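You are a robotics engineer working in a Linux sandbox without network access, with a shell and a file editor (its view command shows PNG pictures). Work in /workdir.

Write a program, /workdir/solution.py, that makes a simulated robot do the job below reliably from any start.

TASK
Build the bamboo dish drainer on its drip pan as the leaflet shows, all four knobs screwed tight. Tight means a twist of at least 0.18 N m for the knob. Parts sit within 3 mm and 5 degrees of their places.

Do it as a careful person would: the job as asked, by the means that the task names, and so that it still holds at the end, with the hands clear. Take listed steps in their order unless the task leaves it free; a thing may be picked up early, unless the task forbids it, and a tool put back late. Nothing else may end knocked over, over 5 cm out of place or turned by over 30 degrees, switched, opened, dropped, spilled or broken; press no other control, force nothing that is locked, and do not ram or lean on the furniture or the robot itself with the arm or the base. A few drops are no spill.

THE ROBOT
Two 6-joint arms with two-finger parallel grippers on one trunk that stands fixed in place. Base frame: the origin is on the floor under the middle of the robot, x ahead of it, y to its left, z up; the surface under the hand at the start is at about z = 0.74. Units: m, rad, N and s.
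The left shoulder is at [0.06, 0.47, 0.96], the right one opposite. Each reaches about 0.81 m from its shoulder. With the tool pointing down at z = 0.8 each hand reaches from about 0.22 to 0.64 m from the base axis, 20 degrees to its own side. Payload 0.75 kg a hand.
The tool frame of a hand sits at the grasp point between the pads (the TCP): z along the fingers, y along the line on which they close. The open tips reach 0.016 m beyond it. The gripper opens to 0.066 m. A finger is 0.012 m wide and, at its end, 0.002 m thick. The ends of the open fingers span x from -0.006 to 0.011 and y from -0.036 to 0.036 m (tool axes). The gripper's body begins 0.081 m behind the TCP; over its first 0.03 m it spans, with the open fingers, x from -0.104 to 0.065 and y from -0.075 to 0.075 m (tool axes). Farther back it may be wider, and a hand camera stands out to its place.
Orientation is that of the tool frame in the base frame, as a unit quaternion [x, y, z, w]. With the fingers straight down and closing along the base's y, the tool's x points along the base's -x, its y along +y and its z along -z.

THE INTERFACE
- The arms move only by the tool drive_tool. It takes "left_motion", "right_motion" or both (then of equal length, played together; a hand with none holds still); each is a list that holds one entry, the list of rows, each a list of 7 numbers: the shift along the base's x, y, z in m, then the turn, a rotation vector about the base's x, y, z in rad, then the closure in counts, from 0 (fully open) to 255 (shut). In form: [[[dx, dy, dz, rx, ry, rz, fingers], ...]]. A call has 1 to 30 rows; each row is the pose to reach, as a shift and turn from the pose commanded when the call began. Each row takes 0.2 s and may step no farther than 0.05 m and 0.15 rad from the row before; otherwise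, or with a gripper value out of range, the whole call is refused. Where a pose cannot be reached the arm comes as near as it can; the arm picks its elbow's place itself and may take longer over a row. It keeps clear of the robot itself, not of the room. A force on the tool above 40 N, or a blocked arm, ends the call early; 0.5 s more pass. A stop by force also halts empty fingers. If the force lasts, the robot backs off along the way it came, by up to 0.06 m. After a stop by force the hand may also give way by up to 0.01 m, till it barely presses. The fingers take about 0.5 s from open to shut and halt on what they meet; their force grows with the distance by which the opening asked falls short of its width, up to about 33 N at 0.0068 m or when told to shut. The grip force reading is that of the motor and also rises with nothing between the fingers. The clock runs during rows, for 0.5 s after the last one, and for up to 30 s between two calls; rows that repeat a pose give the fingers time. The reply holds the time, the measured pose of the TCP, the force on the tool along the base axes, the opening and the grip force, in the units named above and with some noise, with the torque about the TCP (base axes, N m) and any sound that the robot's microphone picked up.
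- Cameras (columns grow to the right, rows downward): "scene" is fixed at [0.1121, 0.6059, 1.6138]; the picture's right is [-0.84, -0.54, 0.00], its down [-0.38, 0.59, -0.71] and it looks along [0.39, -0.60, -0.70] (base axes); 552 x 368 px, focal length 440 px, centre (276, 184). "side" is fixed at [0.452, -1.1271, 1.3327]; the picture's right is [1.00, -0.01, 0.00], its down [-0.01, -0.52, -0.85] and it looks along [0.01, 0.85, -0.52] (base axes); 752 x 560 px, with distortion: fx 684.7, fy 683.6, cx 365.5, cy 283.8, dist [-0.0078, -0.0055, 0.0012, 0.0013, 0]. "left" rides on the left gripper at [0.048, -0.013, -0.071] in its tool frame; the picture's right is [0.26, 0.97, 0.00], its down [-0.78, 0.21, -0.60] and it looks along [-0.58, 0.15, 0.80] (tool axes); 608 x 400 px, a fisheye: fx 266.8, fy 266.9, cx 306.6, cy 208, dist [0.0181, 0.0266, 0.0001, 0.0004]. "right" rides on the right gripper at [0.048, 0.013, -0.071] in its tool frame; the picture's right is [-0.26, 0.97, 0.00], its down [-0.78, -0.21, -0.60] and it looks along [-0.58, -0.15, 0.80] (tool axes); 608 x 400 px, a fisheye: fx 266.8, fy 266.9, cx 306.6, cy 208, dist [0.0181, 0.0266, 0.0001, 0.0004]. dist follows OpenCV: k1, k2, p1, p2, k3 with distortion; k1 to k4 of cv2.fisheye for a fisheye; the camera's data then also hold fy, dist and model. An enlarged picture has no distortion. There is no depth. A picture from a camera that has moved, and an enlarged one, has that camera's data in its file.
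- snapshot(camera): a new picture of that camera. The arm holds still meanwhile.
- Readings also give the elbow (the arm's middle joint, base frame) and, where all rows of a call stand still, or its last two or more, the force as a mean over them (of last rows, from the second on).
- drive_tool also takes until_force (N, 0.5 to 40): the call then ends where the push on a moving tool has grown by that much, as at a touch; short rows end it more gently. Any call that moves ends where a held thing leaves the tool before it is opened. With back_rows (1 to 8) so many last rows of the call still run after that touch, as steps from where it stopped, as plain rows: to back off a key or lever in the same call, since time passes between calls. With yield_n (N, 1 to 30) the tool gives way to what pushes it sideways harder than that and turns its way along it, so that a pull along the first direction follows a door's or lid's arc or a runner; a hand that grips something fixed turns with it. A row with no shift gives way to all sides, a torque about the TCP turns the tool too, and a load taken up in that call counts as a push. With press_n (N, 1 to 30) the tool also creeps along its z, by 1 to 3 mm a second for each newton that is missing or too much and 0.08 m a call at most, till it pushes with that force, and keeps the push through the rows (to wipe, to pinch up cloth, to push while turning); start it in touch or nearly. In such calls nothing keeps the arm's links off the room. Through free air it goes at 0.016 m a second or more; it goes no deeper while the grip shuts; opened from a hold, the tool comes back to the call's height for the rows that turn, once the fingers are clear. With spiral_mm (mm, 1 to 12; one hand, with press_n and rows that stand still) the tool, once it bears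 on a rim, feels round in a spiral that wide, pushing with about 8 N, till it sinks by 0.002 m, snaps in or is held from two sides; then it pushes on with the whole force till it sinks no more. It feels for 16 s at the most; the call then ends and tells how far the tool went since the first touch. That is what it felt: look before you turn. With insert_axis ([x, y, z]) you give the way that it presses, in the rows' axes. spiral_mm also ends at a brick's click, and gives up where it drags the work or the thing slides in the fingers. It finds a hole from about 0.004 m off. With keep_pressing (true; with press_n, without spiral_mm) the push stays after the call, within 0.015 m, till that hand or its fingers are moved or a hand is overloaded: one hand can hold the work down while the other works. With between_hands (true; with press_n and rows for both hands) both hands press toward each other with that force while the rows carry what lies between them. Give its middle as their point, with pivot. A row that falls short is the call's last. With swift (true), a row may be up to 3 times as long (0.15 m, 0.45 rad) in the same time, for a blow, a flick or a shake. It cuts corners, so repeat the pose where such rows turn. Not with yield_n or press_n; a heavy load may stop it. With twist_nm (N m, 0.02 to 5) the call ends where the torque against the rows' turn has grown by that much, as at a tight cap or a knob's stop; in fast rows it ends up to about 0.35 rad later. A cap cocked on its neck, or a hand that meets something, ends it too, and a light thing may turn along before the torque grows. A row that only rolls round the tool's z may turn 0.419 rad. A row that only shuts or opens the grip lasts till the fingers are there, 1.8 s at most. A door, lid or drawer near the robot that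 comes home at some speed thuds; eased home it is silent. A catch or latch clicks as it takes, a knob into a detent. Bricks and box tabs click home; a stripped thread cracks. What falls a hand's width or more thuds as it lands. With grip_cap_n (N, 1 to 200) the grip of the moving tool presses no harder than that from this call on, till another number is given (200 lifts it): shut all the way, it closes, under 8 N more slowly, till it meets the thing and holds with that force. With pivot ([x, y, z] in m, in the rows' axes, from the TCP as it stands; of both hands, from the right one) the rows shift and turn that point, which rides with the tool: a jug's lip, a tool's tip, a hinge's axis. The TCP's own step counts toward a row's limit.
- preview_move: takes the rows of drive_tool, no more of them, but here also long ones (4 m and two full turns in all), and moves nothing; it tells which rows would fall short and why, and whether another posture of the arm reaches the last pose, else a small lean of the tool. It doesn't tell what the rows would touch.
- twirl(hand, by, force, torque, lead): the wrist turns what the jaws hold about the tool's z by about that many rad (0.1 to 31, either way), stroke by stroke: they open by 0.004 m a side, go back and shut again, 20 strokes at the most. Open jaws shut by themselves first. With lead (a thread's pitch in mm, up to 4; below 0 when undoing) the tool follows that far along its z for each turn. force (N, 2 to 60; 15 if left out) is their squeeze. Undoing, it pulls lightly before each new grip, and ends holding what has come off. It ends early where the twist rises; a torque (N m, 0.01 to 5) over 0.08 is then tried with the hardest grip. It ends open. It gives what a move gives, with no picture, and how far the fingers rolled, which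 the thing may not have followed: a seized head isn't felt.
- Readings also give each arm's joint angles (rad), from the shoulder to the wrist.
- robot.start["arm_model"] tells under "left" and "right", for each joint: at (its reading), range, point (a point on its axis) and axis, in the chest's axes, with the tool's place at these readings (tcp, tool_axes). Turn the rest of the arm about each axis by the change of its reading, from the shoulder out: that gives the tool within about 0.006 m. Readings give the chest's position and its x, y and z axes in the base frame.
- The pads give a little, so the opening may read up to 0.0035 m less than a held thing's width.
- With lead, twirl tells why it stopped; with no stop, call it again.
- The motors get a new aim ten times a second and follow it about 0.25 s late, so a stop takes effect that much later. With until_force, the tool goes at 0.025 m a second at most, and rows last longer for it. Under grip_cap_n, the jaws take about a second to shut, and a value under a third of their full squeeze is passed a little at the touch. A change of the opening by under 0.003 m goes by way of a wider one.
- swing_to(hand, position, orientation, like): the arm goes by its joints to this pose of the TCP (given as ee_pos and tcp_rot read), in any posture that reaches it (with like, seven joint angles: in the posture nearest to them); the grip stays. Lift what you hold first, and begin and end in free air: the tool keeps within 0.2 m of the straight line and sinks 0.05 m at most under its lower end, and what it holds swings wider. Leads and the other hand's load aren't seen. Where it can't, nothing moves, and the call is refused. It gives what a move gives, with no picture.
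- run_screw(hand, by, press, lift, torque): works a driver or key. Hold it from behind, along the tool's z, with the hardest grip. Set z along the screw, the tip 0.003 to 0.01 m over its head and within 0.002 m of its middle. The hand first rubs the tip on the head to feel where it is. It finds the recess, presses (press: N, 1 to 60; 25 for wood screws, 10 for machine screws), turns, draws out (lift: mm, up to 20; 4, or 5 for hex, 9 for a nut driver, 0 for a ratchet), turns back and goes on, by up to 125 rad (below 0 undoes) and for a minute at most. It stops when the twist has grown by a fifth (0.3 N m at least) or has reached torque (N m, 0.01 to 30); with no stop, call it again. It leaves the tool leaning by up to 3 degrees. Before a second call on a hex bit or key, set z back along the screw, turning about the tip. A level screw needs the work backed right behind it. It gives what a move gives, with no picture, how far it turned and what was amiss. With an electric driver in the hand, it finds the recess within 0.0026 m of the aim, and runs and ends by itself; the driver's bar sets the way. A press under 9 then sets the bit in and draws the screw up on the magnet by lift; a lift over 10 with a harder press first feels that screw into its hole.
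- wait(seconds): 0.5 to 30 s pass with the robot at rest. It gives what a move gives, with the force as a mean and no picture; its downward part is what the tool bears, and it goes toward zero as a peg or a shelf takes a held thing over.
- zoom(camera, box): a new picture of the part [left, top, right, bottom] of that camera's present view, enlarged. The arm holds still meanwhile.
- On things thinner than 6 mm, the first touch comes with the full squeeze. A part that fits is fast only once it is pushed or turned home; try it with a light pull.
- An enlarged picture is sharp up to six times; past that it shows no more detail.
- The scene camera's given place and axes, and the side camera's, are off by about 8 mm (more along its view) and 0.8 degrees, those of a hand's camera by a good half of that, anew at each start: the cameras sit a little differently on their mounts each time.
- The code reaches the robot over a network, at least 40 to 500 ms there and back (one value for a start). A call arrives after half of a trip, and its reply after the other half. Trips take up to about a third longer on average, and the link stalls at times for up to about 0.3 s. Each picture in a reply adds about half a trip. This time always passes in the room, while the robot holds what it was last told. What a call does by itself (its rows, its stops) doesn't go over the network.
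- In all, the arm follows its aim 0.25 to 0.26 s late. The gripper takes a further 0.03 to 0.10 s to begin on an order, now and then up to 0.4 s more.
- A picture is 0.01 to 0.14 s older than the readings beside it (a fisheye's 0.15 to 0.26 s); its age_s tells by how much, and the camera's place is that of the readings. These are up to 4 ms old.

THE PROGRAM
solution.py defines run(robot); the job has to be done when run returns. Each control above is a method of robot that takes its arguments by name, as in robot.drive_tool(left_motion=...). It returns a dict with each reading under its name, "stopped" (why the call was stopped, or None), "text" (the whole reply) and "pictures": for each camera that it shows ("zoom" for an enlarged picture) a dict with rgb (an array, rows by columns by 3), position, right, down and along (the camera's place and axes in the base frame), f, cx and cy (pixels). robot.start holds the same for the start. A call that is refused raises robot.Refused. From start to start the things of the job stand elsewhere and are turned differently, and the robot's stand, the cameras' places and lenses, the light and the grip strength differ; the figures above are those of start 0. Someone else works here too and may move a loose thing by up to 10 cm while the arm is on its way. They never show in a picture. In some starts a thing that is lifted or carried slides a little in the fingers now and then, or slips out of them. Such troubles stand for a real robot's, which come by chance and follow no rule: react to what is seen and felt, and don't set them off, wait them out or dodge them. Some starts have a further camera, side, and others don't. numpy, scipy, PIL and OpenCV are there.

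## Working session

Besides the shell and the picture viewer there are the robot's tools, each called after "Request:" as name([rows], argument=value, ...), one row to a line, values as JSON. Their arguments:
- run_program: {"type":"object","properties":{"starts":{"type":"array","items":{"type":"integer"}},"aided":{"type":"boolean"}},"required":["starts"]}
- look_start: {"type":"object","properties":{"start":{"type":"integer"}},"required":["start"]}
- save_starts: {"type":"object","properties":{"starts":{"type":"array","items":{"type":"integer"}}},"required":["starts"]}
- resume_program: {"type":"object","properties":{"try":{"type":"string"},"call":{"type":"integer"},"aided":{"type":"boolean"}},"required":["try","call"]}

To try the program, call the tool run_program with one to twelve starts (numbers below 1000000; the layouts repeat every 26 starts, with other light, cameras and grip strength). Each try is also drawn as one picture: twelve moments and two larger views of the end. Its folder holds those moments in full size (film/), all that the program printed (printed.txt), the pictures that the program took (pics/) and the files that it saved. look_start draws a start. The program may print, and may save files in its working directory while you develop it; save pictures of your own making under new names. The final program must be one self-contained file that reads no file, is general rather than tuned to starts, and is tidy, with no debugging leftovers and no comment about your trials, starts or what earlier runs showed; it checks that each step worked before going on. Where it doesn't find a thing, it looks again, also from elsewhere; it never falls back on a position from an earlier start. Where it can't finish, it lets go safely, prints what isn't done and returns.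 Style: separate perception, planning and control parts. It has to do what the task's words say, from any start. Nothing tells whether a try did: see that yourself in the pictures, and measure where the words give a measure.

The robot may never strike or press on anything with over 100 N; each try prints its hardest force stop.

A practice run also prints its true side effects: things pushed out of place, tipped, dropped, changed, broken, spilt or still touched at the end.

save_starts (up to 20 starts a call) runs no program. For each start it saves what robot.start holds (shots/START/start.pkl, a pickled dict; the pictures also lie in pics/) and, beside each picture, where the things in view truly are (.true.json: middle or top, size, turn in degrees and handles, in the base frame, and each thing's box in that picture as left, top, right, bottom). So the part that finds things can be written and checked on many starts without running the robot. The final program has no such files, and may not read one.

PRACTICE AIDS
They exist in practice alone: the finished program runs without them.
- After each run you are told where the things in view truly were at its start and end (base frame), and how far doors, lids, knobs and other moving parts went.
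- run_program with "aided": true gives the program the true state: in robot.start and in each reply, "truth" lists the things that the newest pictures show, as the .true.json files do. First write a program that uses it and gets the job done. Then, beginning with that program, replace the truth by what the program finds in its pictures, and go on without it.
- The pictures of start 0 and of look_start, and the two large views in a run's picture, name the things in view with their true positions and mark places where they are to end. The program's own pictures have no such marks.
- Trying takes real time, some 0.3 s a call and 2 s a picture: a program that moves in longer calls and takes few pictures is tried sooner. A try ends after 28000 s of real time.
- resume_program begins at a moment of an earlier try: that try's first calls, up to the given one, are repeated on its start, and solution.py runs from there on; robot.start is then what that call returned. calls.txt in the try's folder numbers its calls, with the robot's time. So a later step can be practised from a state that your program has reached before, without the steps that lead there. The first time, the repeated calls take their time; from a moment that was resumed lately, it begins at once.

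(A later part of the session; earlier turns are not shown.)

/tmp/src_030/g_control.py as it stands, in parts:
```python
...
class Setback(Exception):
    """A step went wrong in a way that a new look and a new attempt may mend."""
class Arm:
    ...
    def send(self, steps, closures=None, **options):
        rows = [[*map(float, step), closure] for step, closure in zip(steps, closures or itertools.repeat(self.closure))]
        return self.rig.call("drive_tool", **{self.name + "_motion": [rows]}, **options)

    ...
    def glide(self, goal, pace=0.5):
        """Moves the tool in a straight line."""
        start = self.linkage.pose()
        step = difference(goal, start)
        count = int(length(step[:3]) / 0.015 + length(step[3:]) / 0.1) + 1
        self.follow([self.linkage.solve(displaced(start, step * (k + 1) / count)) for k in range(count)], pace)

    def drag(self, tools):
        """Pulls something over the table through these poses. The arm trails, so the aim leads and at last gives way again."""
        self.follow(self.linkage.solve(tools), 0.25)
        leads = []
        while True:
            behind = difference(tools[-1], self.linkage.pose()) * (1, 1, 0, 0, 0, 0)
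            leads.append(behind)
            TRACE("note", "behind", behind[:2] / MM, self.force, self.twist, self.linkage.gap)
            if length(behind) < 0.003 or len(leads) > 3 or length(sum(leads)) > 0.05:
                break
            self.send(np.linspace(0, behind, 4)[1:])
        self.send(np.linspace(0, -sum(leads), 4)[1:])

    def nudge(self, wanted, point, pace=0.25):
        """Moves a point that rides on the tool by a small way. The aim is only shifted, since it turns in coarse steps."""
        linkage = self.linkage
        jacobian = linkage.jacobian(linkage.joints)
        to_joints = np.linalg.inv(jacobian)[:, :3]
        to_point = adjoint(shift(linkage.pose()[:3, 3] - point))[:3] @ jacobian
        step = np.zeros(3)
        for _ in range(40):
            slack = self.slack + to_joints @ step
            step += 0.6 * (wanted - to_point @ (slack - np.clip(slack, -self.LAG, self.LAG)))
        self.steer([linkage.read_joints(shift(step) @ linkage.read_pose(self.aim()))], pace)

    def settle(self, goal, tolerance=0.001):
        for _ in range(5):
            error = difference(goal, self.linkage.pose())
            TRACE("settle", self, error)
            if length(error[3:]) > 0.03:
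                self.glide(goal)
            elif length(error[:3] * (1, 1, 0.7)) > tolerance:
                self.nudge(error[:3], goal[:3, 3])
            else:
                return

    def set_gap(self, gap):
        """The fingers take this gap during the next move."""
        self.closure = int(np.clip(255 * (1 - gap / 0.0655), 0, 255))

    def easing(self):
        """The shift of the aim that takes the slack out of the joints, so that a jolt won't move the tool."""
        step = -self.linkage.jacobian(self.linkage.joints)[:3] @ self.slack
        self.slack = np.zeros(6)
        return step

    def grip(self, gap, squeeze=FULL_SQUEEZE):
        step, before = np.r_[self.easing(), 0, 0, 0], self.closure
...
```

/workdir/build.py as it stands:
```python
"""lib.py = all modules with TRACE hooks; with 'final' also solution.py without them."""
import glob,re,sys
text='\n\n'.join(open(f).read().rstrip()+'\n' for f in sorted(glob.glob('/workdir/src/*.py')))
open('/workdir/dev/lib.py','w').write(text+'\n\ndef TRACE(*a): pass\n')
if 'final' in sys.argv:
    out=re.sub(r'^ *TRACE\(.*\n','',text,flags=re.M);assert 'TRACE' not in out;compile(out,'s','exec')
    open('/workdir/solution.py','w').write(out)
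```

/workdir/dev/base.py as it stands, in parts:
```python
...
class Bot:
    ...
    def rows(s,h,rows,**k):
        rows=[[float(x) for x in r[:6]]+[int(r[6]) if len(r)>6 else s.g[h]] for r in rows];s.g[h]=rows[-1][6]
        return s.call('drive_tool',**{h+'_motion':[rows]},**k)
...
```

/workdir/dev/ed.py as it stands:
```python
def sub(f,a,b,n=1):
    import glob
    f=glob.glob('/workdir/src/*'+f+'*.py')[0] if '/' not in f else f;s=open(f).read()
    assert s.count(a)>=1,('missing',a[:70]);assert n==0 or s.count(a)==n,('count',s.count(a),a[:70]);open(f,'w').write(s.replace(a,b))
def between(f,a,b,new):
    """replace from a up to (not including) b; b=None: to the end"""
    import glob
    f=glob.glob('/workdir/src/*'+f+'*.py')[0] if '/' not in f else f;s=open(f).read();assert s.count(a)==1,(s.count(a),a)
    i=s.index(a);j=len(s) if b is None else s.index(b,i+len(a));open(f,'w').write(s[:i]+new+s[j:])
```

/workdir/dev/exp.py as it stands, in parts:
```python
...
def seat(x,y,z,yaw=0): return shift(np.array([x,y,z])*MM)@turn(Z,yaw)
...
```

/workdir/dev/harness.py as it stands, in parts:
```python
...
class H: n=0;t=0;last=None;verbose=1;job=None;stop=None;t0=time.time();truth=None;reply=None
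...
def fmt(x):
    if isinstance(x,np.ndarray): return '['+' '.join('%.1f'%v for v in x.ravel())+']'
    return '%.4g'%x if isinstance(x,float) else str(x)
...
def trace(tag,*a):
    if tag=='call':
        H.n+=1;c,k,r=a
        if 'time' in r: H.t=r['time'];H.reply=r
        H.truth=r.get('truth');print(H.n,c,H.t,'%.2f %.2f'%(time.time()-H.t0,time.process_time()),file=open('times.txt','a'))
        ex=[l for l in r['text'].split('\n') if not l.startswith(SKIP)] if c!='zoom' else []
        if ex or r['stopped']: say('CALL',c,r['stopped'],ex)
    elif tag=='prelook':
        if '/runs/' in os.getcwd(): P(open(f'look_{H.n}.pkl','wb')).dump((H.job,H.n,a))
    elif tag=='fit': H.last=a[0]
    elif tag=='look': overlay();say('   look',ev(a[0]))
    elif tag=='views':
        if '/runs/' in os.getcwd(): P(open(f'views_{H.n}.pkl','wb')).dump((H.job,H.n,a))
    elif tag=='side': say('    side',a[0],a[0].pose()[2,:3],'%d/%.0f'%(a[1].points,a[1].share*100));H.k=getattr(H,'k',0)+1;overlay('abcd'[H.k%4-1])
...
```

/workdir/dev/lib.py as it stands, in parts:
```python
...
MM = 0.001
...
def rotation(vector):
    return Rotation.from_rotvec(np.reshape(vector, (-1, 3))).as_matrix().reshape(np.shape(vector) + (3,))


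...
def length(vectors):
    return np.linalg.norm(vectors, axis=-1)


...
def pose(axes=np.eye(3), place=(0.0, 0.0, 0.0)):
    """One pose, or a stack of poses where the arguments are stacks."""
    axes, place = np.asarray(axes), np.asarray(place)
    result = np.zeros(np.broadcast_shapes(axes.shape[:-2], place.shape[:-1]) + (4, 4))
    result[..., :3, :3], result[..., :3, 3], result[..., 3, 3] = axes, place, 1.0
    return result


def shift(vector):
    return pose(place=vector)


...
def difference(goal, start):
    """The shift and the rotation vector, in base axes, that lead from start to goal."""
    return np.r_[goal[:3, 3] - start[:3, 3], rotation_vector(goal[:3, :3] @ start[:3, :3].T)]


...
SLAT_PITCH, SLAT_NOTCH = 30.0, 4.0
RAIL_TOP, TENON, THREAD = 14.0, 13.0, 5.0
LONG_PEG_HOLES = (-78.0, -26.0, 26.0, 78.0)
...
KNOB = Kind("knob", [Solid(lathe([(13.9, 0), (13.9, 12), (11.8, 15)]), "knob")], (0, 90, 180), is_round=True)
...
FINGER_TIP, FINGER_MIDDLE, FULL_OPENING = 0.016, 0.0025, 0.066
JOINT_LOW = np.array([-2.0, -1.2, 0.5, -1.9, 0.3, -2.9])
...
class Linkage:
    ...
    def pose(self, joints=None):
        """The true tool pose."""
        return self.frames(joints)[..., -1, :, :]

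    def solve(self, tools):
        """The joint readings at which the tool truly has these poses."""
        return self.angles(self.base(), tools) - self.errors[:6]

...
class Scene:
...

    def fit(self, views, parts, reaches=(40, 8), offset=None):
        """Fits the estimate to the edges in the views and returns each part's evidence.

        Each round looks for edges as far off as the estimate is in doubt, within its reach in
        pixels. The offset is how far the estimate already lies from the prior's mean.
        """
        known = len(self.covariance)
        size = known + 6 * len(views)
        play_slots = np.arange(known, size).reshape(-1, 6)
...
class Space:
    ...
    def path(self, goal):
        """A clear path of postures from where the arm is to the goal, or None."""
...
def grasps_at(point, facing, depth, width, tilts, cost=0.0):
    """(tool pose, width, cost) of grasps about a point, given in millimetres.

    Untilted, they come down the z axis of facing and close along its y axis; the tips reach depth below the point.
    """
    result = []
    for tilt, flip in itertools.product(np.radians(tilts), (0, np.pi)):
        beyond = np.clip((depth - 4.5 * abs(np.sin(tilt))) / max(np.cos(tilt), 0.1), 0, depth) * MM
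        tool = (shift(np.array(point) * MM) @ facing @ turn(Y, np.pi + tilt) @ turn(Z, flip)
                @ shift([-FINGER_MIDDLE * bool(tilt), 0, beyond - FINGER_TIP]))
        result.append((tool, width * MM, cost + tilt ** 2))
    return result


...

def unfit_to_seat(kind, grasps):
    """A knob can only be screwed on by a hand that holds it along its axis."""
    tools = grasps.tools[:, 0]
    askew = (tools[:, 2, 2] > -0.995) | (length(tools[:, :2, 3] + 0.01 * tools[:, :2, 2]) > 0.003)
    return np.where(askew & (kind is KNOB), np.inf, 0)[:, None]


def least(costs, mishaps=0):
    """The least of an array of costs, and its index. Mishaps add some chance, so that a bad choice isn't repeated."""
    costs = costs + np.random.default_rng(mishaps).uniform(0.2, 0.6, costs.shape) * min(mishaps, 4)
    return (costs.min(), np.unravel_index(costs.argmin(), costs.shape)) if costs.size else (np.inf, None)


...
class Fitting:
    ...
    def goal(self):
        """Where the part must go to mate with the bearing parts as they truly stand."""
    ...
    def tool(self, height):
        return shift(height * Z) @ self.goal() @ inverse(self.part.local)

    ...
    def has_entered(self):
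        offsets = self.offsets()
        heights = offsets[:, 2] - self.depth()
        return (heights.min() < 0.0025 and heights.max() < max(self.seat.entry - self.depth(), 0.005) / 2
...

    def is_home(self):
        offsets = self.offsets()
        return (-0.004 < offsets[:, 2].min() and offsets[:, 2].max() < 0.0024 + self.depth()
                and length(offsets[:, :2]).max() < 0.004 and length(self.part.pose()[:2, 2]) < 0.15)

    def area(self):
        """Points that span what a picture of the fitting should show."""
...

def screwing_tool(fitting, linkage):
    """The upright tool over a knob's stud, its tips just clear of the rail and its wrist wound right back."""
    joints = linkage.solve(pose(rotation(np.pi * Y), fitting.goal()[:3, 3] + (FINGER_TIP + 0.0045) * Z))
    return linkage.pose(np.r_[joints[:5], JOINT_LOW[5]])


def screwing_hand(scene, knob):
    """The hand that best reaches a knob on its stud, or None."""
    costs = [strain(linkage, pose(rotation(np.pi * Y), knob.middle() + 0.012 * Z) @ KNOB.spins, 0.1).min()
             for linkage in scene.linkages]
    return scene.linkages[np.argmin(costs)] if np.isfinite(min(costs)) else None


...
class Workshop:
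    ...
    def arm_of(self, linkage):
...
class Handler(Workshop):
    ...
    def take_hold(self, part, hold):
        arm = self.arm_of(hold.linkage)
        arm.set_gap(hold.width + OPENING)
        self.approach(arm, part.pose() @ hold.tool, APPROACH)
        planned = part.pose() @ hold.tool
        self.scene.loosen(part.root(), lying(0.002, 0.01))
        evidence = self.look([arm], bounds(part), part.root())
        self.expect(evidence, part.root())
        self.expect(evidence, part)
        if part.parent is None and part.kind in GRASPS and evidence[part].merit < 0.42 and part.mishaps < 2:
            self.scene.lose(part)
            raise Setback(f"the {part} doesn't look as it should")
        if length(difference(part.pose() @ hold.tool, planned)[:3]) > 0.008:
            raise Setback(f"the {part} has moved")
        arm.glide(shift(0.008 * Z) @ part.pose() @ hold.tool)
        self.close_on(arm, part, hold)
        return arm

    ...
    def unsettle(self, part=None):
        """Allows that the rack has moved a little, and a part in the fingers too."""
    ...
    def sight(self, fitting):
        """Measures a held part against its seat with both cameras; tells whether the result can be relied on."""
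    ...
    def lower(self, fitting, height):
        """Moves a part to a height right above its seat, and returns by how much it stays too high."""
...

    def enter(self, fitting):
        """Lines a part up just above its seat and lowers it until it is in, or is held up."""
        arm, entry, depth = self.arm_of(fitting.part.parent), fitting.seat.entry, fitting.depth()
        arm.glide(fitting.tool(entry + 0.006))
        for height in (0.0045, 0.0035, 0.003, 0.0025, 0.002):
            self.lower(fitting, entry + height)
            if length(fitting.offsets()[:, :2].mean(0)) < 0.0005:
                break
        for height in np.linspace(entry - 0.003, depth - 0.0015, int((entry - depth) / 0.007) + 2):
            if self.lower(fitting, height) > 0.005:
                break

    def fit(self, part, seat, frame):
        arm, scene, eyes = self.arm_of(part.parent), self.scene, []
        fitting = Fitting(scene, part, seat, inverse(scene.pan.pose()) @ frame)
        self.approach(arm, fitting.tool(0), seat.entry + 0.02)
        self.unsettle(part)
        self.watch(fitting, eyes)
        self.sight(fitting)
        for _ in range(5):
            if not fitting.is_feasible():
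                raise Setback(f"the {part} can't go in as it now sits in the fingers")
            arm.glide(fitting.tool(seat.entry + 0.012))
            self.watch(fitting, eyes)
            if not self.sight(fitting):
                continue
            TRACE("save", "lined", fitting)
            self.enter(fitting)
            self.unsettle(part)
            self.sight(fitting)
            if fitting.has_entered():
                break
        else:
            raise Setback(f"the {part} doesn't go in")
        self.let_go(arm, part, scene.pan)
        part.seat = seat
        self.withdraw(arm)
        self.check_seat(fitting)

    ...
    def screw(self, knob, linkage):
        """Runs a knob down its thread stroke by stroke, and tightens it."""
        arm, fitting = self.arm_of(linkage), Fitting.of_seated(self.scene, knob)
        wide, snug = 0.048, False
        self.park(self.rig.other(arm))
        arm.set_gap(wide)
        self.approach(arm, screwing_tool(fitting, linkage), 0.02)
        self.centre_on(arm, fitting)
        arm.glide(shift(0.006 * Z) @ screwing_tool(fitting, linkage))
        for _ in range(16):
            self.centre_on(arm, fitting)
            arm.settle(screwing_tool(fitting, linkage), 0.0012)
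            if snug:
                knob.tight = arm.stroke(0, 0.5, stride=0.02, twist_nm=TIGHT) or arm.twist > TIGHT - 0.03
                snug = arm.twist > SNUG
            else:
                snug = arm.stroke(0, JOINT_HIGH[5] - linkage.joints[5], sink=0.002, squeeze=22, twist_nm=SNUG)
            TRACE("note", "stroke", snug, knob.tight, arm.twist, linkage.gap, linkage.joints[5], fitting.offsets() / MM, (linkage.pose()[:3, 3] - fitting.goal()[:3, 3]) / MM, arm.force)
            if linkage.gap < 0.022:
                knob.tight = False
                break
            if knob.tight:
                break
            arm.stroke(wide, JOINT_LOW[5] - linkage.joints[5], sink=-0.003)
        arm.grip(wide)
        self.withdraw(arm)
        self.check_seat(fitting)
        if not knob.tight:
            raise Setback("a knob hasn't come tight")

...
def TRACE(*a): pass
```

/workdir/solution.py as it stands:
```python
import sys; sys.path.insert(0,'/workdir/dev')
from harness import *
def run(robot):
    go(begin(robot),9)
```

```bash
cd /workdir; python3 - <<'E'
import sys; sys.path.insert(0,'dev')
from ed import *
sub('b_',"14.0, 13.0, 5.0","14.0, 13.0, 6.0")
sub('f_',"-FINGER_MIDDLE * bool(tilt)","-FINGER_MIDDLE")
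between('f_','def unfit_to_seat','def least(','''def unfit_to_seat(kind, grasps):
    """A finger under a part would hook it as the hand rises, and a knob's seat must be in reach of an upright hand."""
    tools = grasps.tools[:, 0]
    return np.where((abs(tools[:, 2, 1]) > 0.35) | (tools[:, 2, 2] > -0.99) & (kind is KNOB), np.inf, 0)[:, None]


''')
sub('f_','''    def is_home(self):
        offsets = self.offsets()
        return (-0.004 < offsets[:, 2].min() and offsets[:, 2].max() < 0.0024 + self.depth()
''','''    def is_home(self):
        offsets = self.offsets()
        if self.depth():
            return length(offsets[0, :2]) < 0.008 and -0.004 < offsets[0, 2] < self.seat.entry + 0.003
        return (-0.004 < offsets[:, 2].min() and offsets[:, 2].max() < 0.0024
''')
between('f_','def screwing_tool','def screwing_hand','''def screwing_tool(fitting, linkage, is_snug=False):
    """The upright tool over a knob's stud, its tips just clear of the rail and its wrist wound right back.

    The middle of the pads lies beside the wrist's axis; the short, hard last stroke needs the knob right between them.
    """
    height, aside = (0.003, FINGER_MIDDLE) if is_snug else (0.0045, 0.6 * FINGER_MIDDLE)
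    joints = linkage.solve(pose(rotation(np.pi * Y), fitting.goal()[:3, 3] + (FINGER_TIP + height) * Z))
    return linkage.pose(np.r_[joints[:5], JOINT_LOW[5]]) @ shift(-aside * X)


''')
sub('i_',"arm.settle(screwing_tool(fitting, linkage), 0.0012)","arm.settle(screwing_tool(fitting, linkage, snug), 0.0012)")
between('g_','    def settle(','    def set_gap','''    def settle(self, goal, tolerance=0.001):
        """Brings the tool to rest at a pose nearby. What the nudges fall short by adds up to a push, so that is bounded."""
        excess = np.zeros(3)
        for _ in range(5):
            error = difference(goal, self.linkage.pose())
            TRACE("settle", self, error)
            if length(error[3:]) > 0.03:
                self.glide(goal)
            elif length(error[:3] * (1, 1, 0.7)) > tolerance:
                self.nudge(error[:3], goal[:3, 3])
            else:
                return
            excess += (goal - self.linkage.pose())[:3, 3]
            if length(excess) > 0.018:
                self.give_way(excess)
                raise Setback(f"the {self.name} hand is held up")

    def give_way(self, excess):
        """Takes back the way by which the aim has run ahead of a tool that is held up."""
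        self.send(np.linspace(0, np.r_[-excess, 0, 0, 0], 4)[1:])

''')
between('g_','        leads = []\n','    def nudge','''        excess = np.zeros(3)
        for pulls_left in (3, 2, 1, 0):
            behind = (tools[-1] - self.linkage.pose())[:3, 3] * (1, 1, 0)
            excess += behind
            TRACE("note", "behind", behind[:2] / MM, self.force, self.twist, self.linkage.gap)
            if length(behind) < 0.003 or length(excess) > 0.05 or not pulls_left:
                break
            self.give_way(-behind)
        self.give_way(excess)

''')
sub('i_','''        arm.glide(shift(0.008 * Z) @ part.pose() @ hold.tool)
''','''        above = shift(0.014 * Z) @ part.pose() @ hold.tool
        arm.glide(above)
        if length((above - arm.linkage.pose())[:2, 3]) > 0.003:
            arm.settle(above, 0.003)
''')
between('i_','    def enter(','    def fit(','''    def enter(self, fitting):
        """Lines a part up just above its seat and lowers it until it is in or is held up; tells whether it went in.

        A knob that has sunk onto its thread may have caught, and would take the rack along if it were lifted again.
        """
        arm, entry, depth = self.arm_of(fitting.part.parent), fitting.seat.entry, fitting.depth()
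        arm.glide(fitting.tool(entry + 0.006))
        for height in (0.0045, 0.004, 0.0035, 0.003, 0.003, 0.0025):
            self.lower(fitting, entry + height)
            if length(fitting.offsets()[:, :2].mean(0)) < 0.0005:
                break
        excess = 0.0
        for height in np.linspace(entry - 0.003, depth - 0.002, int((entry - depth) / 0.007) + 2):
            shortfall = self.lower(fitting, height)
            excess += shortfall
            if shortfall > 0.005:
                break
        if excess > 0.006:
            arm.give_way(-excess * Z)
        if fitting.part.kind is not KNOB or not fitting.has_entered():
            self.unsettle(fitting.part)
            self.sight(fitting)
        return fitting.has_entered()

''')
sub('i_','''            if not self.sight(fitting):
                continue
            TRACE("save", "lined", fitting)
            self.enter(fitting)
            self.unsettle(part)
            self.sight(fitting)
            if fitting.has_entered():
                break
''','''            if self.sight(fitting) and self.enter(fitting):
                break
''')
sub('i_','''        arm.glide(fitting.tool(entry + 0.006))
''','''        TRACE("save", "lined", fitting)
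        arm.glide(fitting.tool(entry + 0.006))
''')
sub('/workdir/dev/harness.py',"        ex=[l for","""        if c!='zoom' and '/runs/' in os.getcwd():
            s='left' if 'left_motion' in k else 'right';rows=k[s+'_motion'][0];print(H.n,s[0],len(rows),fmt(np.array(rows[-1][:6])*1e3),rows[-1][6],fmt(np.array(r[s+'_ee_pos'])*1e3),r[s+'_force'],r[s+'_torque'],r[s+'_finger_gap'],file=open('moves.txt','a'))
        ex=[l for""")
E
cat dev/ed.py; grep -n "def drag" -A14 src/g_control.py; python3 build.py
```

```text
def sub(f,a,b,n=1):
    import glob
    f=glob.glob('/workdir/src/*'+f+'*.py')[0] if '/' not in f else f;s=open(f).read()
    assert s.count(a)>=1,('missing',a[:70]);assert n==0 or s.count(a)==n,('count',s.count(a),a[:70]);open(f,'w').write(s.replace(a,b))
def between(f,a,b,new):
    """replace from a up to (not including) b; b=None: to the end"""
    import glob
    f=glob.glob('/workdir/src/*'+f+'*.py')[0] if '/' not in f else f;s=open(f).read();assert s.count(a)==1,(s.count(a),a)
    i=s.index(a);j=len(s) if b is None else s.index(b,i+len(a));open(f,'w').write(s[:i]+new+s[j:])
94:    def drag(self, tools):
95-        """Pulls something over the table through these poses. The arm trails, so the aim leads and at last gives way again."""
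96-        self.follow(self.linkage.solve(tools), 0.25)
97-        excess = np.zeros(3)
98-        for pulls_left in (3, 2, 1, 0):
99-            behind = (tools[-1] - self.linkage.pose())[:3, 3] * (1, 1, 0)
100-            excess += behind
101-            TRACE("note", "behind", behind[:2] / MM, self.force, self.twist, self.linkage.gap)
102-            if length(behind) < 0.003 or length(excess) > 0.05 or not pulls_left:
103-                break
104-            self.give_way(-behind)
105-        self.give_way(excess)
106-
107-    def nudge(self, wanted, point, pace=0.25):
108-        """Moves a point that rides on the tool by a small way. The aim is only shifted, since it turns in coarse steps."""
```

```bash
cd /workdir; python3 - <<'E'
import sys; sys.path.insert(0,'dev')
from ed import *
sub('g_','self.give_way(-behind)','self.shift_aim(behind)')
sub('g_','self.give_way(excess)','self.shift_aim(-excess)',2)
between('g_','    def give_way','    def set_gap','''    def shift_aim(self, way):
        self.send(np.linspace(0, np.r_[way, 0, 0, 0], 4)[1:])

''')
sub('i_','arm.give_way(-excess * Z)','arm.shift_aim(excess * Z)')
E
python3 build.py; cd dev; cat mk.sh; timeout 500 ./mk.sh 5 7 8 14 16 22 24 1 2>&1 | cut -c1-200 | tail -30
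```

```text
#!/bin/bash
cd /workdir; python3 build.py; cd dev
echo "$@" | xargs -n1 -P2 timeout 200 python3 mock.py 2>&1 | cut -c1-${W:-1000}
5 calls 507 pics 235 t 1073 cpu 51 DONE  thre:R2/0>(0.46,-0.59,153) slat:L2/12>(0.44,0.38,-49) SLIDER137/0(0.44,-0.12,-179) end :R85/45 end :R85/52 slat:L32/24 slat:L32/36 slat:L32/24:R32/36 slat:L32/
7 calls 517 pics 236 t 1082 cpu 57 DONE  thre:R2/0>(0.54,-0.45,11) knob:R2/0>(0.52,-0.50,-122) slat:L2/24>(0.50,0.36,46) slat:L32/24>(0.69,0.35,-175) SLIDER27/12(0.46,-0.06,-89) end :R85/60 end :R12/9
8 calls 509 pics 233 t 1067 cpu 46 DONE  thre:R2/0>(0.50,-0.49,74) slat:L2/24>(0.60,0.31,5) SLIDER22/12(0.47,-0.08,-89) end :R85/45 end :R12/90:L85/45 slat:L2/24 slat:L32/24 slat:L32/24 slat:L62/24 sl
14 calls 504 pics 233 t 1052 cpu 47 DONE  thre:R2/0>(0.56,-0.44,-134) slat:L2/12>(0.53,0.42,0) SLIDER1/24(0.46,-0.06,-90) end :R85/52 end :R12/90:L85/45 slat:L2/24 slat:L2/24 slat:L2/24 slat:L87/12 sl
16 calls 519 pics 236 t 1128 cpu 41 DONE  thre:R2/0>(0.51,-0.48,-100) slat:L2/24>(0.50,0.38,-145) slat:L32/24>(0.52,0.43,34) SLIDER47/24(0.46,-0.06,-89) end :R85/45 end :R84/52 slat:L2/24 slat:L2/24 s
22 calls 540 pics 241 t 1091 cpu 50 DONE  thre:R2/0>(0.49,-0.60,52) slat:R62/36>(0.57,-0.67,28) SLIDER2/0(0.47,-0.18,-90) end :R85/52 end :R84/45 slat:R2/0 slat:L88/36 slat:L32/36:R32/24 slat:L32/36:R
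24 calls 518 pics 236 t 1086 cpu 43 DONE  thre:R2/12>(0.55,-0.43,68) slat:L32/24>(0.45,0.39,-116) SLIDER2/12(0.46,-0.05,-90) end :R85/45 end :R12/90:L85/45 slat:L2/12 slat:L2/24 slat:L32/24 slat:L32/2
1 calls 495 pics 230 t 1020 cpu 63 DONE  knob:R2/0>(0.55,-0.38,-33) thre:R2/0>(0.50,-0.52,28) knob:R1/18>(0.37,-0.31,-65) knob:L0/0>(0.38,0.26,-99) slat:L2/24>(0.48,0.33,-167) slat:L2/24>(0.48,0.38,-1
```

Request:
run_program(starts=[1,21,22,111,112,118,120,128], aided=true)

```text
start 1: the program ran to its end; ended at 1715 s after 1005 calls; force stops 0; side effects: none; picture: runs/031_start1/film.png
truly, at the start (base frame, m): drip pan middle [0.582, -0.189, 0.753], turned -93.0 degrees; end frame middle [0.574, -0.437, 0.75], turned -86.0 degrees; end frame middle [0.645, -0.607, 0.75], turned -76.0 degrees; slat middle [0.559, -0.012, 0.748], turned 2.0 degrees; slat middle [0.523, 0.025, 0.748], turned 2.0 degrees; slat middle [0.55, 0.062, 0.748], turned 0.0 degrees; slat middle [0.671, 0.139, 0.748], turned -9.0 degrees; slat middle [0.597, 0.268, 0.748], turned -11.0 degrees; four-peg rail middle [0.563, 0.198, 0.747], turned -1.0 degrees; long peg middle [0.396, -0.376, 0.803], turned -82.0 degrees; long peg middle [0.402, -0.418, 0.803], turned -82.0 degrees; long peg middle [0.408, -0.459, 0.803], turned -82.0 degrees; long peg middle [0.413, -0.501, 0.803], turned -82.0 degrees; three-peg rail middle [0.403, -0.199, 0.747], turned -94.0 degrees; short peg middle [0.358, -0.402, 0.786], turned -82.0 degrees; short peg middle [0.363, -0.444, 0.786], turned -82.0 degrees
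truly, at the end (base frame, m): drip pan middle [0.402, -0.029, 0.753], turned -96.0 degrees; end frame middle [0.39, -0.143, 0.8], turned 84.0 degrees; end frame middle [0.413, 0.086, 0.8], turned -96.0 degrees; slat middle [0.432, -0.031, 0.793], turned 84.0 degrees; slat middle [0.342, -0.022, 0.793], turned -96.0 degrees; slat middle [0.372, -0.025, 0.793], turned -96.0 degrees; slat middle [0.462, -0.034, 0.793], turned -96.0 degrees; slat middle [0.402, -0.028, 0.793], turned -96.0 degrees; four-peg rail middle [0.486, -0.037, 0.839], turned -96.0 degrees; long peg middle [0.495, 0.041, 0.889], turned 17.0 degrees; long peg middle [0.478, -0.114, 0.889], turned -164.0 degrees; long peg middle [0.489, -0.011, 0.889], turned -140.0 degrees; long peg middle [0.484, -0.063, 0.889], turned -152.0 degrees; three-peg rail middle [0.318, -0.021, 0.839], turned -96.0 degrees; short peg middle [0.311, -0.085, 0.872], turned -140.0 degrees; short peg middle [0.325, 0.044, 0.872], turned -140.0 degrees

start 21: the program ran to its end; ended at 1724 s after 1009 calls; force stops 0; side effects: none; picture: runs/031_start21/film.png
truly, at the start (base frame, m): drip pan middle [0.61, -0.117, 0.753], turned -87.0 degrees; end frame middle [0.59, -0.345, 0.75], turned -94.0 degrees; end frame middle [0.668, -0.521, 0.75], turned -113.0 degrees; slat middle [0.616, 0.068, 0.748], turned 4.0 degrees; slat middle [0.544, 0.121, 0.748], turned -1.0 degrees; slat middle [0.61, 0.159, 0.748], turned -3.0 degrees; slat middle [0.632, 0.207, 0.748], turned 176.0 degrees; slat middle [0.561, 0.359, 0.748], turned -160.0 degrees; four-peg rail middle [0.58, 0.262, 0.747], turned -2.0 degrees; long peg middle [0.416, -0.344, 0.803], turned -86.0 degrees; long peg middle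 [0.419, -0.386, 0.803], turned -86.0 degrees; long peg middle [0.422, -0.428, 0.803], turned -86.0 degrees; long peg middle [0.425, -0.47, 0.803], turned -86.0 degrees; three-peg rail middle [0.434, -0.163, 0.747], turned -88.0 degrees; short peg middle [0.376, -0.368, 0.786], turned -86.0 degrees; short peg middle [0.379, -0.41, 0.786], turned -86.0 degrees
truly, at the end (base frame, m): drip pan middle [0.389, -0.003, 0.753], turned -99.0 degrees; end frame middle [0.408, 0.111, 0.8], turned 81.0 degrees; end frame middle [0.37, -0.117, 0.8], turned 81.0 degrees; slat middle [0.389, -0.003, 0.793], turned -99.0 degrees; slat middle [0.33, 0.007, 0.793], turned -99.0 degrees; slat middle [0.419, -0.008, 0.793], turned -99.0 degrees; slat middle [0.448, -0.013, 0.793], turned 81.0 degrees; slat middle [0.359, 0.002, 0.793], turned 81.0 degrees; four-peg rail middle [0.473, -0.016, 0.839], turned -100.0 degrees; long peg middle [0.477, 0.009, 0.889], turned -144.0 degrees; long peg middle [0.486, 0.06, 0.889], turned -144.0 degrees; long peg middle [0.46, -0.093, 0.889], turned -165.0 degrees; long peg middle [0.468, -0.041, 0.889], turned -167.0 degrees; three-peg rail middle [0.306, 0.011, 0.839], turned -100.0 degrees; short peg middle [0.294, -0.053, 0.872], turned -166.0 degrees; short peg middle [0.306, 0.011, 0.872], turned 103.0 degrees

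start 22: the program ran to its end; ended at 2251 s after 1188 calls; force stops 0; side effects: none; picture: runs/031_start22/film.png
truly, at the start (base frame, m): drip pan middle [0.608, -0.167, 0.753], turned -90.0 degrees; end frame middle [0.642, -0.402, 0.75], turned -89.0 degrees; end frame middle [0.69, -0.569, 0.75], turned -95.0 degrees; slat middle [0.595, 0.001, 0.748], turned 2.0 degrees; slat middle [0.572, 0.076, 0.748], turned 0.0 degrees; slat middle [0.616, 0.11, 0.748], turned 178.0 degrees; slat middle [0.621, 0.154, 0.748], turned -1.0 degrees; slat middle [0.57, 0.203, 0.748], turned 2.0 degrees; four-peg rail middle [0.616, 0.344, 0.747], turned -53.0 degrees; long peg middle [0.482, -0.404, 0.803], turned -96.0 degrees; long peg middle [0.477, -0.446, 0.803], turned -96.0 degrees; long peg middle [0.473, -0.487, 0.803], turned -96.0 degrees; long peg middle [0.468, -0.529, 0.803], turned -96.0 degrees; three-peg rail middle [0.431, -0.184, 0.747], turned -99.0 degrees; short peg middle [0.438, -0.42, 0.786], turned -96.0 degrees; short peg middle [0.433, -0.462, 0.786], turned -96.0 degrees
truly, at the end (base frame, m): drip pan middle [0.478, 0.071, 0.753], turned -80.0 degrees; end frame middle [0.458, 0.184, 0.8], turned 100.0 degrees; end frame middle [0.498, -0.042, 0.8], turned -80.0 degrees; slat middle [0.419, 0.06, 0.793], turned 100.0 degrees; slat middle [0.478, 0.071, 0.793], turned -80.0 degrees; slat middle [0.449, 0.066, 0.793], turned 100.0 degrees; slat middle [0.537, 0.081, 0.793], turned -80.0 degrees; slat middle [0.508, 0.076, 0.793], turned -80.0 degrees; four-peg rail middle [0.562, 0.086, 0.839], turned -81.0 degrees; long peg middle [0.574, 0.009, 0.889], turned -144.0 degrees; long peg middle [0.548, 0.163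, 0.889], turned -24.0 degrees; long peg middle [0.557, 0.112, 0.889], turned -138.0 degrees; long peg middle [0.566, 0.061, 0.889], turned -124.0 degrees; three-peg rail middle [0.395, 0.057, 0.839], turned -80.0 degrees; short peg middle [0.384, 0.121, 0.872], turned 17.0 degrees; short peg middle [0.395, 0.057, 0.872], turned -103.0 degrees

start 111: the program ran to its end; ended at 2000 s after 1164 calls; force stops 0; side effects: none; picture: runs/031_start111/film.png
truly, at the start (base frame, m): drip pan middle [0.622, -0.098, 0.753], turned -93.0 degrees; end frame middle [0.659, -0.34, 0.75], turned -91.0 degrees; end frame middle [0.676, -0.52, 0.75], turned -81.0 degrees; slat middle [0.595, 0.077, 0.748], turned 1.0 degrees; slat middle [0.584, 0.115, 0.748], turned -1.0 degrees; slat middle [0.685, 0.182, 0.748], turned -10.0 degrees; slat middle [0.705, 0.388, 0.748], turned -168.0 degrees; slat middle [0.6, 0.246, 0.748], turned 0.0 degrees; four-peg rail middle [0.615, 0.299, 0.747], turned 5.0 degrees; long peg middle [0.474, -0.285, 0.803], turned -79.0 degrees; long peg middle [0.482, -0.326, 0.803], turned -79.0 degrees; long peg middle [0.49, -0.367, 0.803], turned -79.0 degrees; long peg middle [0.499, -0.408, 0.803], turned -79.0 degrees; three-peg rail middle [0.458, -0.1, 0.747], turned -90.0 degrees; short peg middle [0.437, -0.313, 0.786], turned -79.0 degrees; short peg middle [0.445, -0.355, 0.786], turned -79.0 degrees
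truly, at the end (base frame, m): drip pan middle [0.53, 0.129, 0.753], turned -77.0 degrees; end frame middle [0.504, 0.241, 0.8], turned 103.0 degrees; end frame middle [0.555, 0.016, 0.8], turned -77.0 degrees; slat middle [0.5, 0.122, 0.793], turned -77.0 degrees; slat middle [0.588, 0.142, 0.793], turned 103.0 degrees; slat middle [0.559, 0.135, 0.793], turned -77.0 degrees; slat middle [0.529, 0.129, 0.793], turned 103.0 degrees; slat middle [0.471, 0.115, 0.793], turned -77.0 degrees; four-peg rail middle [0.613, 0.147, 0.839], turned -78.0 degrees; long peg middle [0.607, 0.173, 0.889], turned -135.0 degrees; long peg middle [0.629, 0.071, 0.889], turned -41.0 degrees; long peg middle [0.618, 0.122, 0.889], turned -156.0 degrees; long peg middle [0.596, 0.224, 0.889], turned -117.0 degrees; three-peg rail middle [0.447, 0.109, 0.839], turned -78.0 degrees; short peg middle [0.447, 0.109, 0.872], turned -144.0 degrees; short peg middle [0.433, 0.172, 0.872], turned 28.0 degrees

start 112: the program ran to its end; ended at 1741 s after 1061 calls; force stops 0; side effects: none; picture: runs/031_start112/film.png
truly, at the start (base frame, m): drip pan middle [0.597, -0.047, 0.753], turned -93.0 degrees; end frame middle [0.634, -0.296, 0.75], turned -90.0 degrees; end frame middle [0.66, -0.47, 0.75], turned -104.0 degrees; slat middle [0.604, 0.135, 0.748], turned 1.0 degrees; slat middle [0.606, 0.17, 0.748], turned 0.0 degrees; slat middle [0.603, 0.205, 0.748], turned 2.0 degrees; slat middle [0.674, 0.262, 0.748], turned 1.0 degrees; slat middle [0.618, 0.337, 0.748], turned 5.0 degrees; four-peg rail middle [0.613, 0.442, 0.747], turned 173.0 degrees; long peg middle [0.499, -0.309, 0.803], turned -105.0 degrees; long peg middle [0.488, -0.35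, 0.803], turned -105.0 degrees; long peg middle [0.477, -0.39, 0.803], turned -105.0 degrees; long peg middle [0.466, -0.431, 0.803], turned -105.0 degrees; three-peg rail middle [0.388, -0.098, 0.747], turned 95.0 degrees; short peg middle [0.453, -0.319, 0.786], turned -105.0 degrees; short peg middle [0.442, -0.359, 0.786], turned -105.0 degrees
truly, at the end (base frame, m): drip pan middle [0.501, 0.09, 0.753], turned -73.0 degrees; end frame middle [0.467, 0.2, 0.8], turned 107.0 degrees; end frame middle [0.533, -0.02, 0.8], turned 107.0 degrees; slat middle [0.5, 0.089, 0.793], turned -73.0 degrees; slat middle [0.471, 0.081, 0.793], turned -73.0 degrees; slat middle [0.443, 0.072, 0.793], turned -73.0 degrees; slat middle [0.557, 0.107, 0.793], turned -73.0 degrees; slat middle [0.529, 0.098, 0.793], turned -73.0 degrees; four-peg rail middle [0.581, 0.114, 0.839], turned 106.0 degrees; long peg middle [0.603, 0.039, 0.889], turned -28.0 degrees; long peg middle [0.588, 0.089, 0.889], turned -12.0 degrees; long peg middle [0.559, 0.189, 0.889], turned 24.0 degrees; long peg middle [0.573, 0.139, 0.889], turned -179.0 degrees; three-peg rail middle [0.418, 0.065, 0.839], turned -73.0 degrees; short peg middle [0.4, 0.128, 0.872], turned -29.0 degrees; short peg middle [0.437, 0.003, 0.872], turned -164.0 degrees

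start 118: the program ran to its end; ended at 2081 s after 1201 calls; force stops 0; side effects: none; picture: runs/031_start118/film.png
truly, at the start (base frame, m): drip pan middle [0.625, -0.057, 0.753], turned -94.0 degrees; end frame middle [0.649, -0.284, 0.75], turned -85.0 degrees; end frame middle [0.725, -0.462, 0.75], turned -82.0 degrees; slat middle [0.564, 0.121, 0.748], turned -4.0 degrees; slat middle [0.6, 0.181, 0.748], turned -1.0 degrees; slat middle [0.6, 0.212, 0.748], turned 0.0 degrees; slat middle [0.59, 0.466, 0.748], turned -175.0 degrees; slat middle [0.548, 0.333, 0.748], turned 0.0 degrees; four-peg rail middle [0.618, 0.379, 0.747], turned 180.0 degrees; long peg middle [0.499, -0.319, 0.803], turned -109.0 degrees; long peg middle [0.485, -0.359, 0.803], turned -109.0 degrees; long peg middle [0.472, -0.398, 0.803], turned -109.0 degrees; long peg middle [0.459, -0.438, 0.803], turned -109.0 degrees; three-peg rail middle [0.421, -0.091, 0.747], turned -83.0 degrees; short peg middle [0.452, -0.325, 0.786], turned -109.0 degrees; short peg middle [0.439, -0.365, 0.786], turned -109.0 degrees
truly, at the end (base frame, m): drip pan middle [0.517, 0.138, 0.753], turned -81.0 degrees; end frame middle [0.535, 0.024, 0.8], turned -80.0 degrees; end frame middle [0.497, 0.251, 0.8], turned 99.0 degrees; slat middle [0.516, 0.138, 0.793], turned -80.0 degrees; slat middle [0.457, 0.128, 0.793], turned -80.0 degrees; slat middle [0.487, 0.132, 0.793], turned -80.0 degrees; slat middle [0.546, 0.143, 0.793], turned 100.0 degrees; slat middle [0.575, 0.147, 0.793], turned -80.0 degrees; four-peg rail middle [0.6, 0.151, 0.839], turned 99.0 degrees; long peg middle [0.612, 0.074, 0.889], turned -22.0 degrees; long peg middle [0.588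, 0.228, 0.889], turned -117.0 degrees; long peg middle [0.596, 0.177, 0.889], turned -44.0 degrees; long peg middle [0.604, 0.126, 0.889], turned -92.0 degrees; three-peg rail middle [0.432, 0.124, 0.839], turned 99.0 degrees; short peg middle [0.442, 0.06, 0.872], turned 8.0 degrees; short peg middle [0.421, 0.188, 0.872], turned -148.0 degrees

start 120: the program ran to its end; ended at 1670 s after 1020 calls; force stops 0; side effects: none; picture: runs/031_start120/film.png
truly, at the start (base frame, m): drip pan middle [0.616, -0.109, 0.753], turned -89.0 degrees; end frame middle [0.705, -0.34, 0.75], turned -95.0 degrees; end frame middle [0.629, -0.527, 0.75], turned -107.0 degrees; slat middle [0.613, 0.081, 0.748], turned -3.0 degrees; slat middle [0.605, 0.126, 0.748], turned 4.0 degrees; slat middle [0.6, 0.162, 0.748], turned 0.0 degrees; slat middle [0.629, 0.21, 0.748], turned -179.0 degrees; slat middle [0.675, 0.25, 0.748], turned 0.0 degrees; four-peg rail middle [0.606, 0.308, 0.747], turned -3.0 degrees; long peg middle [0.483, -0.297, 0.803], turned -97.0 degrees; long peg middle [0.477, -0.339, 0.803], turned -97.0 degrees; long peg middle [0.472, -0.38, 0.803], turned -97.0 degrees; long peg middle [0.467, -0.422, 0.803], turned -97.0 degrees; three-peg rail middle [0.413, -0.077, 0.747], turned -107.0 degrees; short peg middle [0.438, -0.313, 0.786], turned -97.0 degrees; short peg middle [0.433, -0.354, 0.786], turned -97.0 degrees
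truly, at the end (base frame, m): drip pan middle [0.484, 0.039, 0.753], turned -74.0 degrees; end frame middle [0.515, -0.071, 0.8], turned 105.0 degrees; end frame middle [0.454, 0.15, 0.8], turned 105.0 degrees; slat middle [0.455, 0.032, 0.793], turned -74.0 degrees; slat middle [0.426, 0.024, 0.793], turned -74.0 degrees; slat middle [0.484, 0.04, 0.793], turned -74.0 degrees; slat middle [0.513, 0.048, 0.793], turned 105.0 degrees; slat middle [0.542, 0.056, 0.793], turned -75.0 degrees; four-peg rail middle [0.566, 0.063, 0.839], turned -75.0 degrees; long peg middle [0.56, 0.088, 0.889], turned -29.0 degrees; long peg middle [0.573, 0.038, 0.889], turned -141.0 degrees; long peg middle [0.587, -0.012, 0.889], turned -119.0 degrees; long peg middle [0.546, 0.139, 0.889], turned -12.0 degrees; three-peg rail middle [0.403, 0.016, 0.839], turned -75.0 degrees; short peg middle [0.42, -0.046, 0.872], turned 150.0 degrees; short peg middle [0.402, 0.016, 0.872], turned 61.0 degrees

start 128: the program ran to its end; ended at 1952 s after 1248 calls; force stops 0; side effects: none; picture: runs/031_start128/film.png
truly, at the start (base frame, m): drip pan middle [0.63, -0.058, 0.753], turned -93.0 degrees; end frame middle [0.615, -0.283, 0.75], turned -89.0 degrees; end frame middle [0.713, -0.434, 0.75], turned -83.0 degrees; slat middle [0.612, 0.139, 0.748], turned -1.0 degrees; slat middle [0.619, 0.181, 0.748], turned -2.0 degrees; slat middle [0.605, 0.219, 0.748], turned 1.0 degrees; slat middle [0.666, 0.262, 0.748], turned 178.0 degrees; slat middle [0.593, 0.296, 0.748], turned -1.0 degrees; four-peg rail middle [0.597, 0.336, 0.747], turned -1.0 degrees; long peg middle [0.458, -0.254, 0.803], turned -84.0 degrees; long peg middle [0.462, -0.296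, 0.803], turned -84.0 degrees; long peg middle [0.466, -0.338, 0.803], turned -84.0 degrees; long peg middle [0.47, -0.38, 0.803], turned -84.0 degrees; three-peg rail middle [0.434, -0.019, 0.747], turned 110.0 degrees; short peg middle [0.418, -0.28, 0.786], turned -84.0 degrees; short peg middle [0.422, -0.321, 0.786], turned -84.0 degrees
truly, at the end (base frame, m): drip pan middle [0.485, 0.096, 0.753], turned -72.0 degrees; end frame middle [0.45, 0.205, 0.8], turned 108.0 degrees; end frame middle [0.52, -0.014, 0.8], turned 108.0 degrees; slat middle [0.428, 0.078, 0.793], turned 108.0 degrees; slat middle [0.485, 0.096, 0.793], turned -72.0 degrees; slat middle [0.456, 0.086, 0.793], turned -72.0 degrees; slat middle [0.513, 0.105, 0.793], turned 108.0 degrees; slat middle [0.542, 0.114, 0.793], turned -72.0 degrees; four-peg rail middle [0.567, 0.122, 0.839], turned -72.0 degrees; long peg middle [0.574, 0.097, 0.889], turned -111.0 degrees; long peg middle [0.559, 0.146, 0.889], turned -170.0 degrees; long peg middle [0.543, 0.196, 0.889], turned 177.0 degrees; long peg middle [0.59, 0.047, 0.889], turned -95.0 degrees; three-peg rail middle [0.404, 0.07, 0.839], turned -72.0 degrees; short peg middle [0.423, 0.008, 0.872], turned -163.0 degrees; short peg middle [0.404, 0.07, 0.872], turned 41.0 degrees
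```

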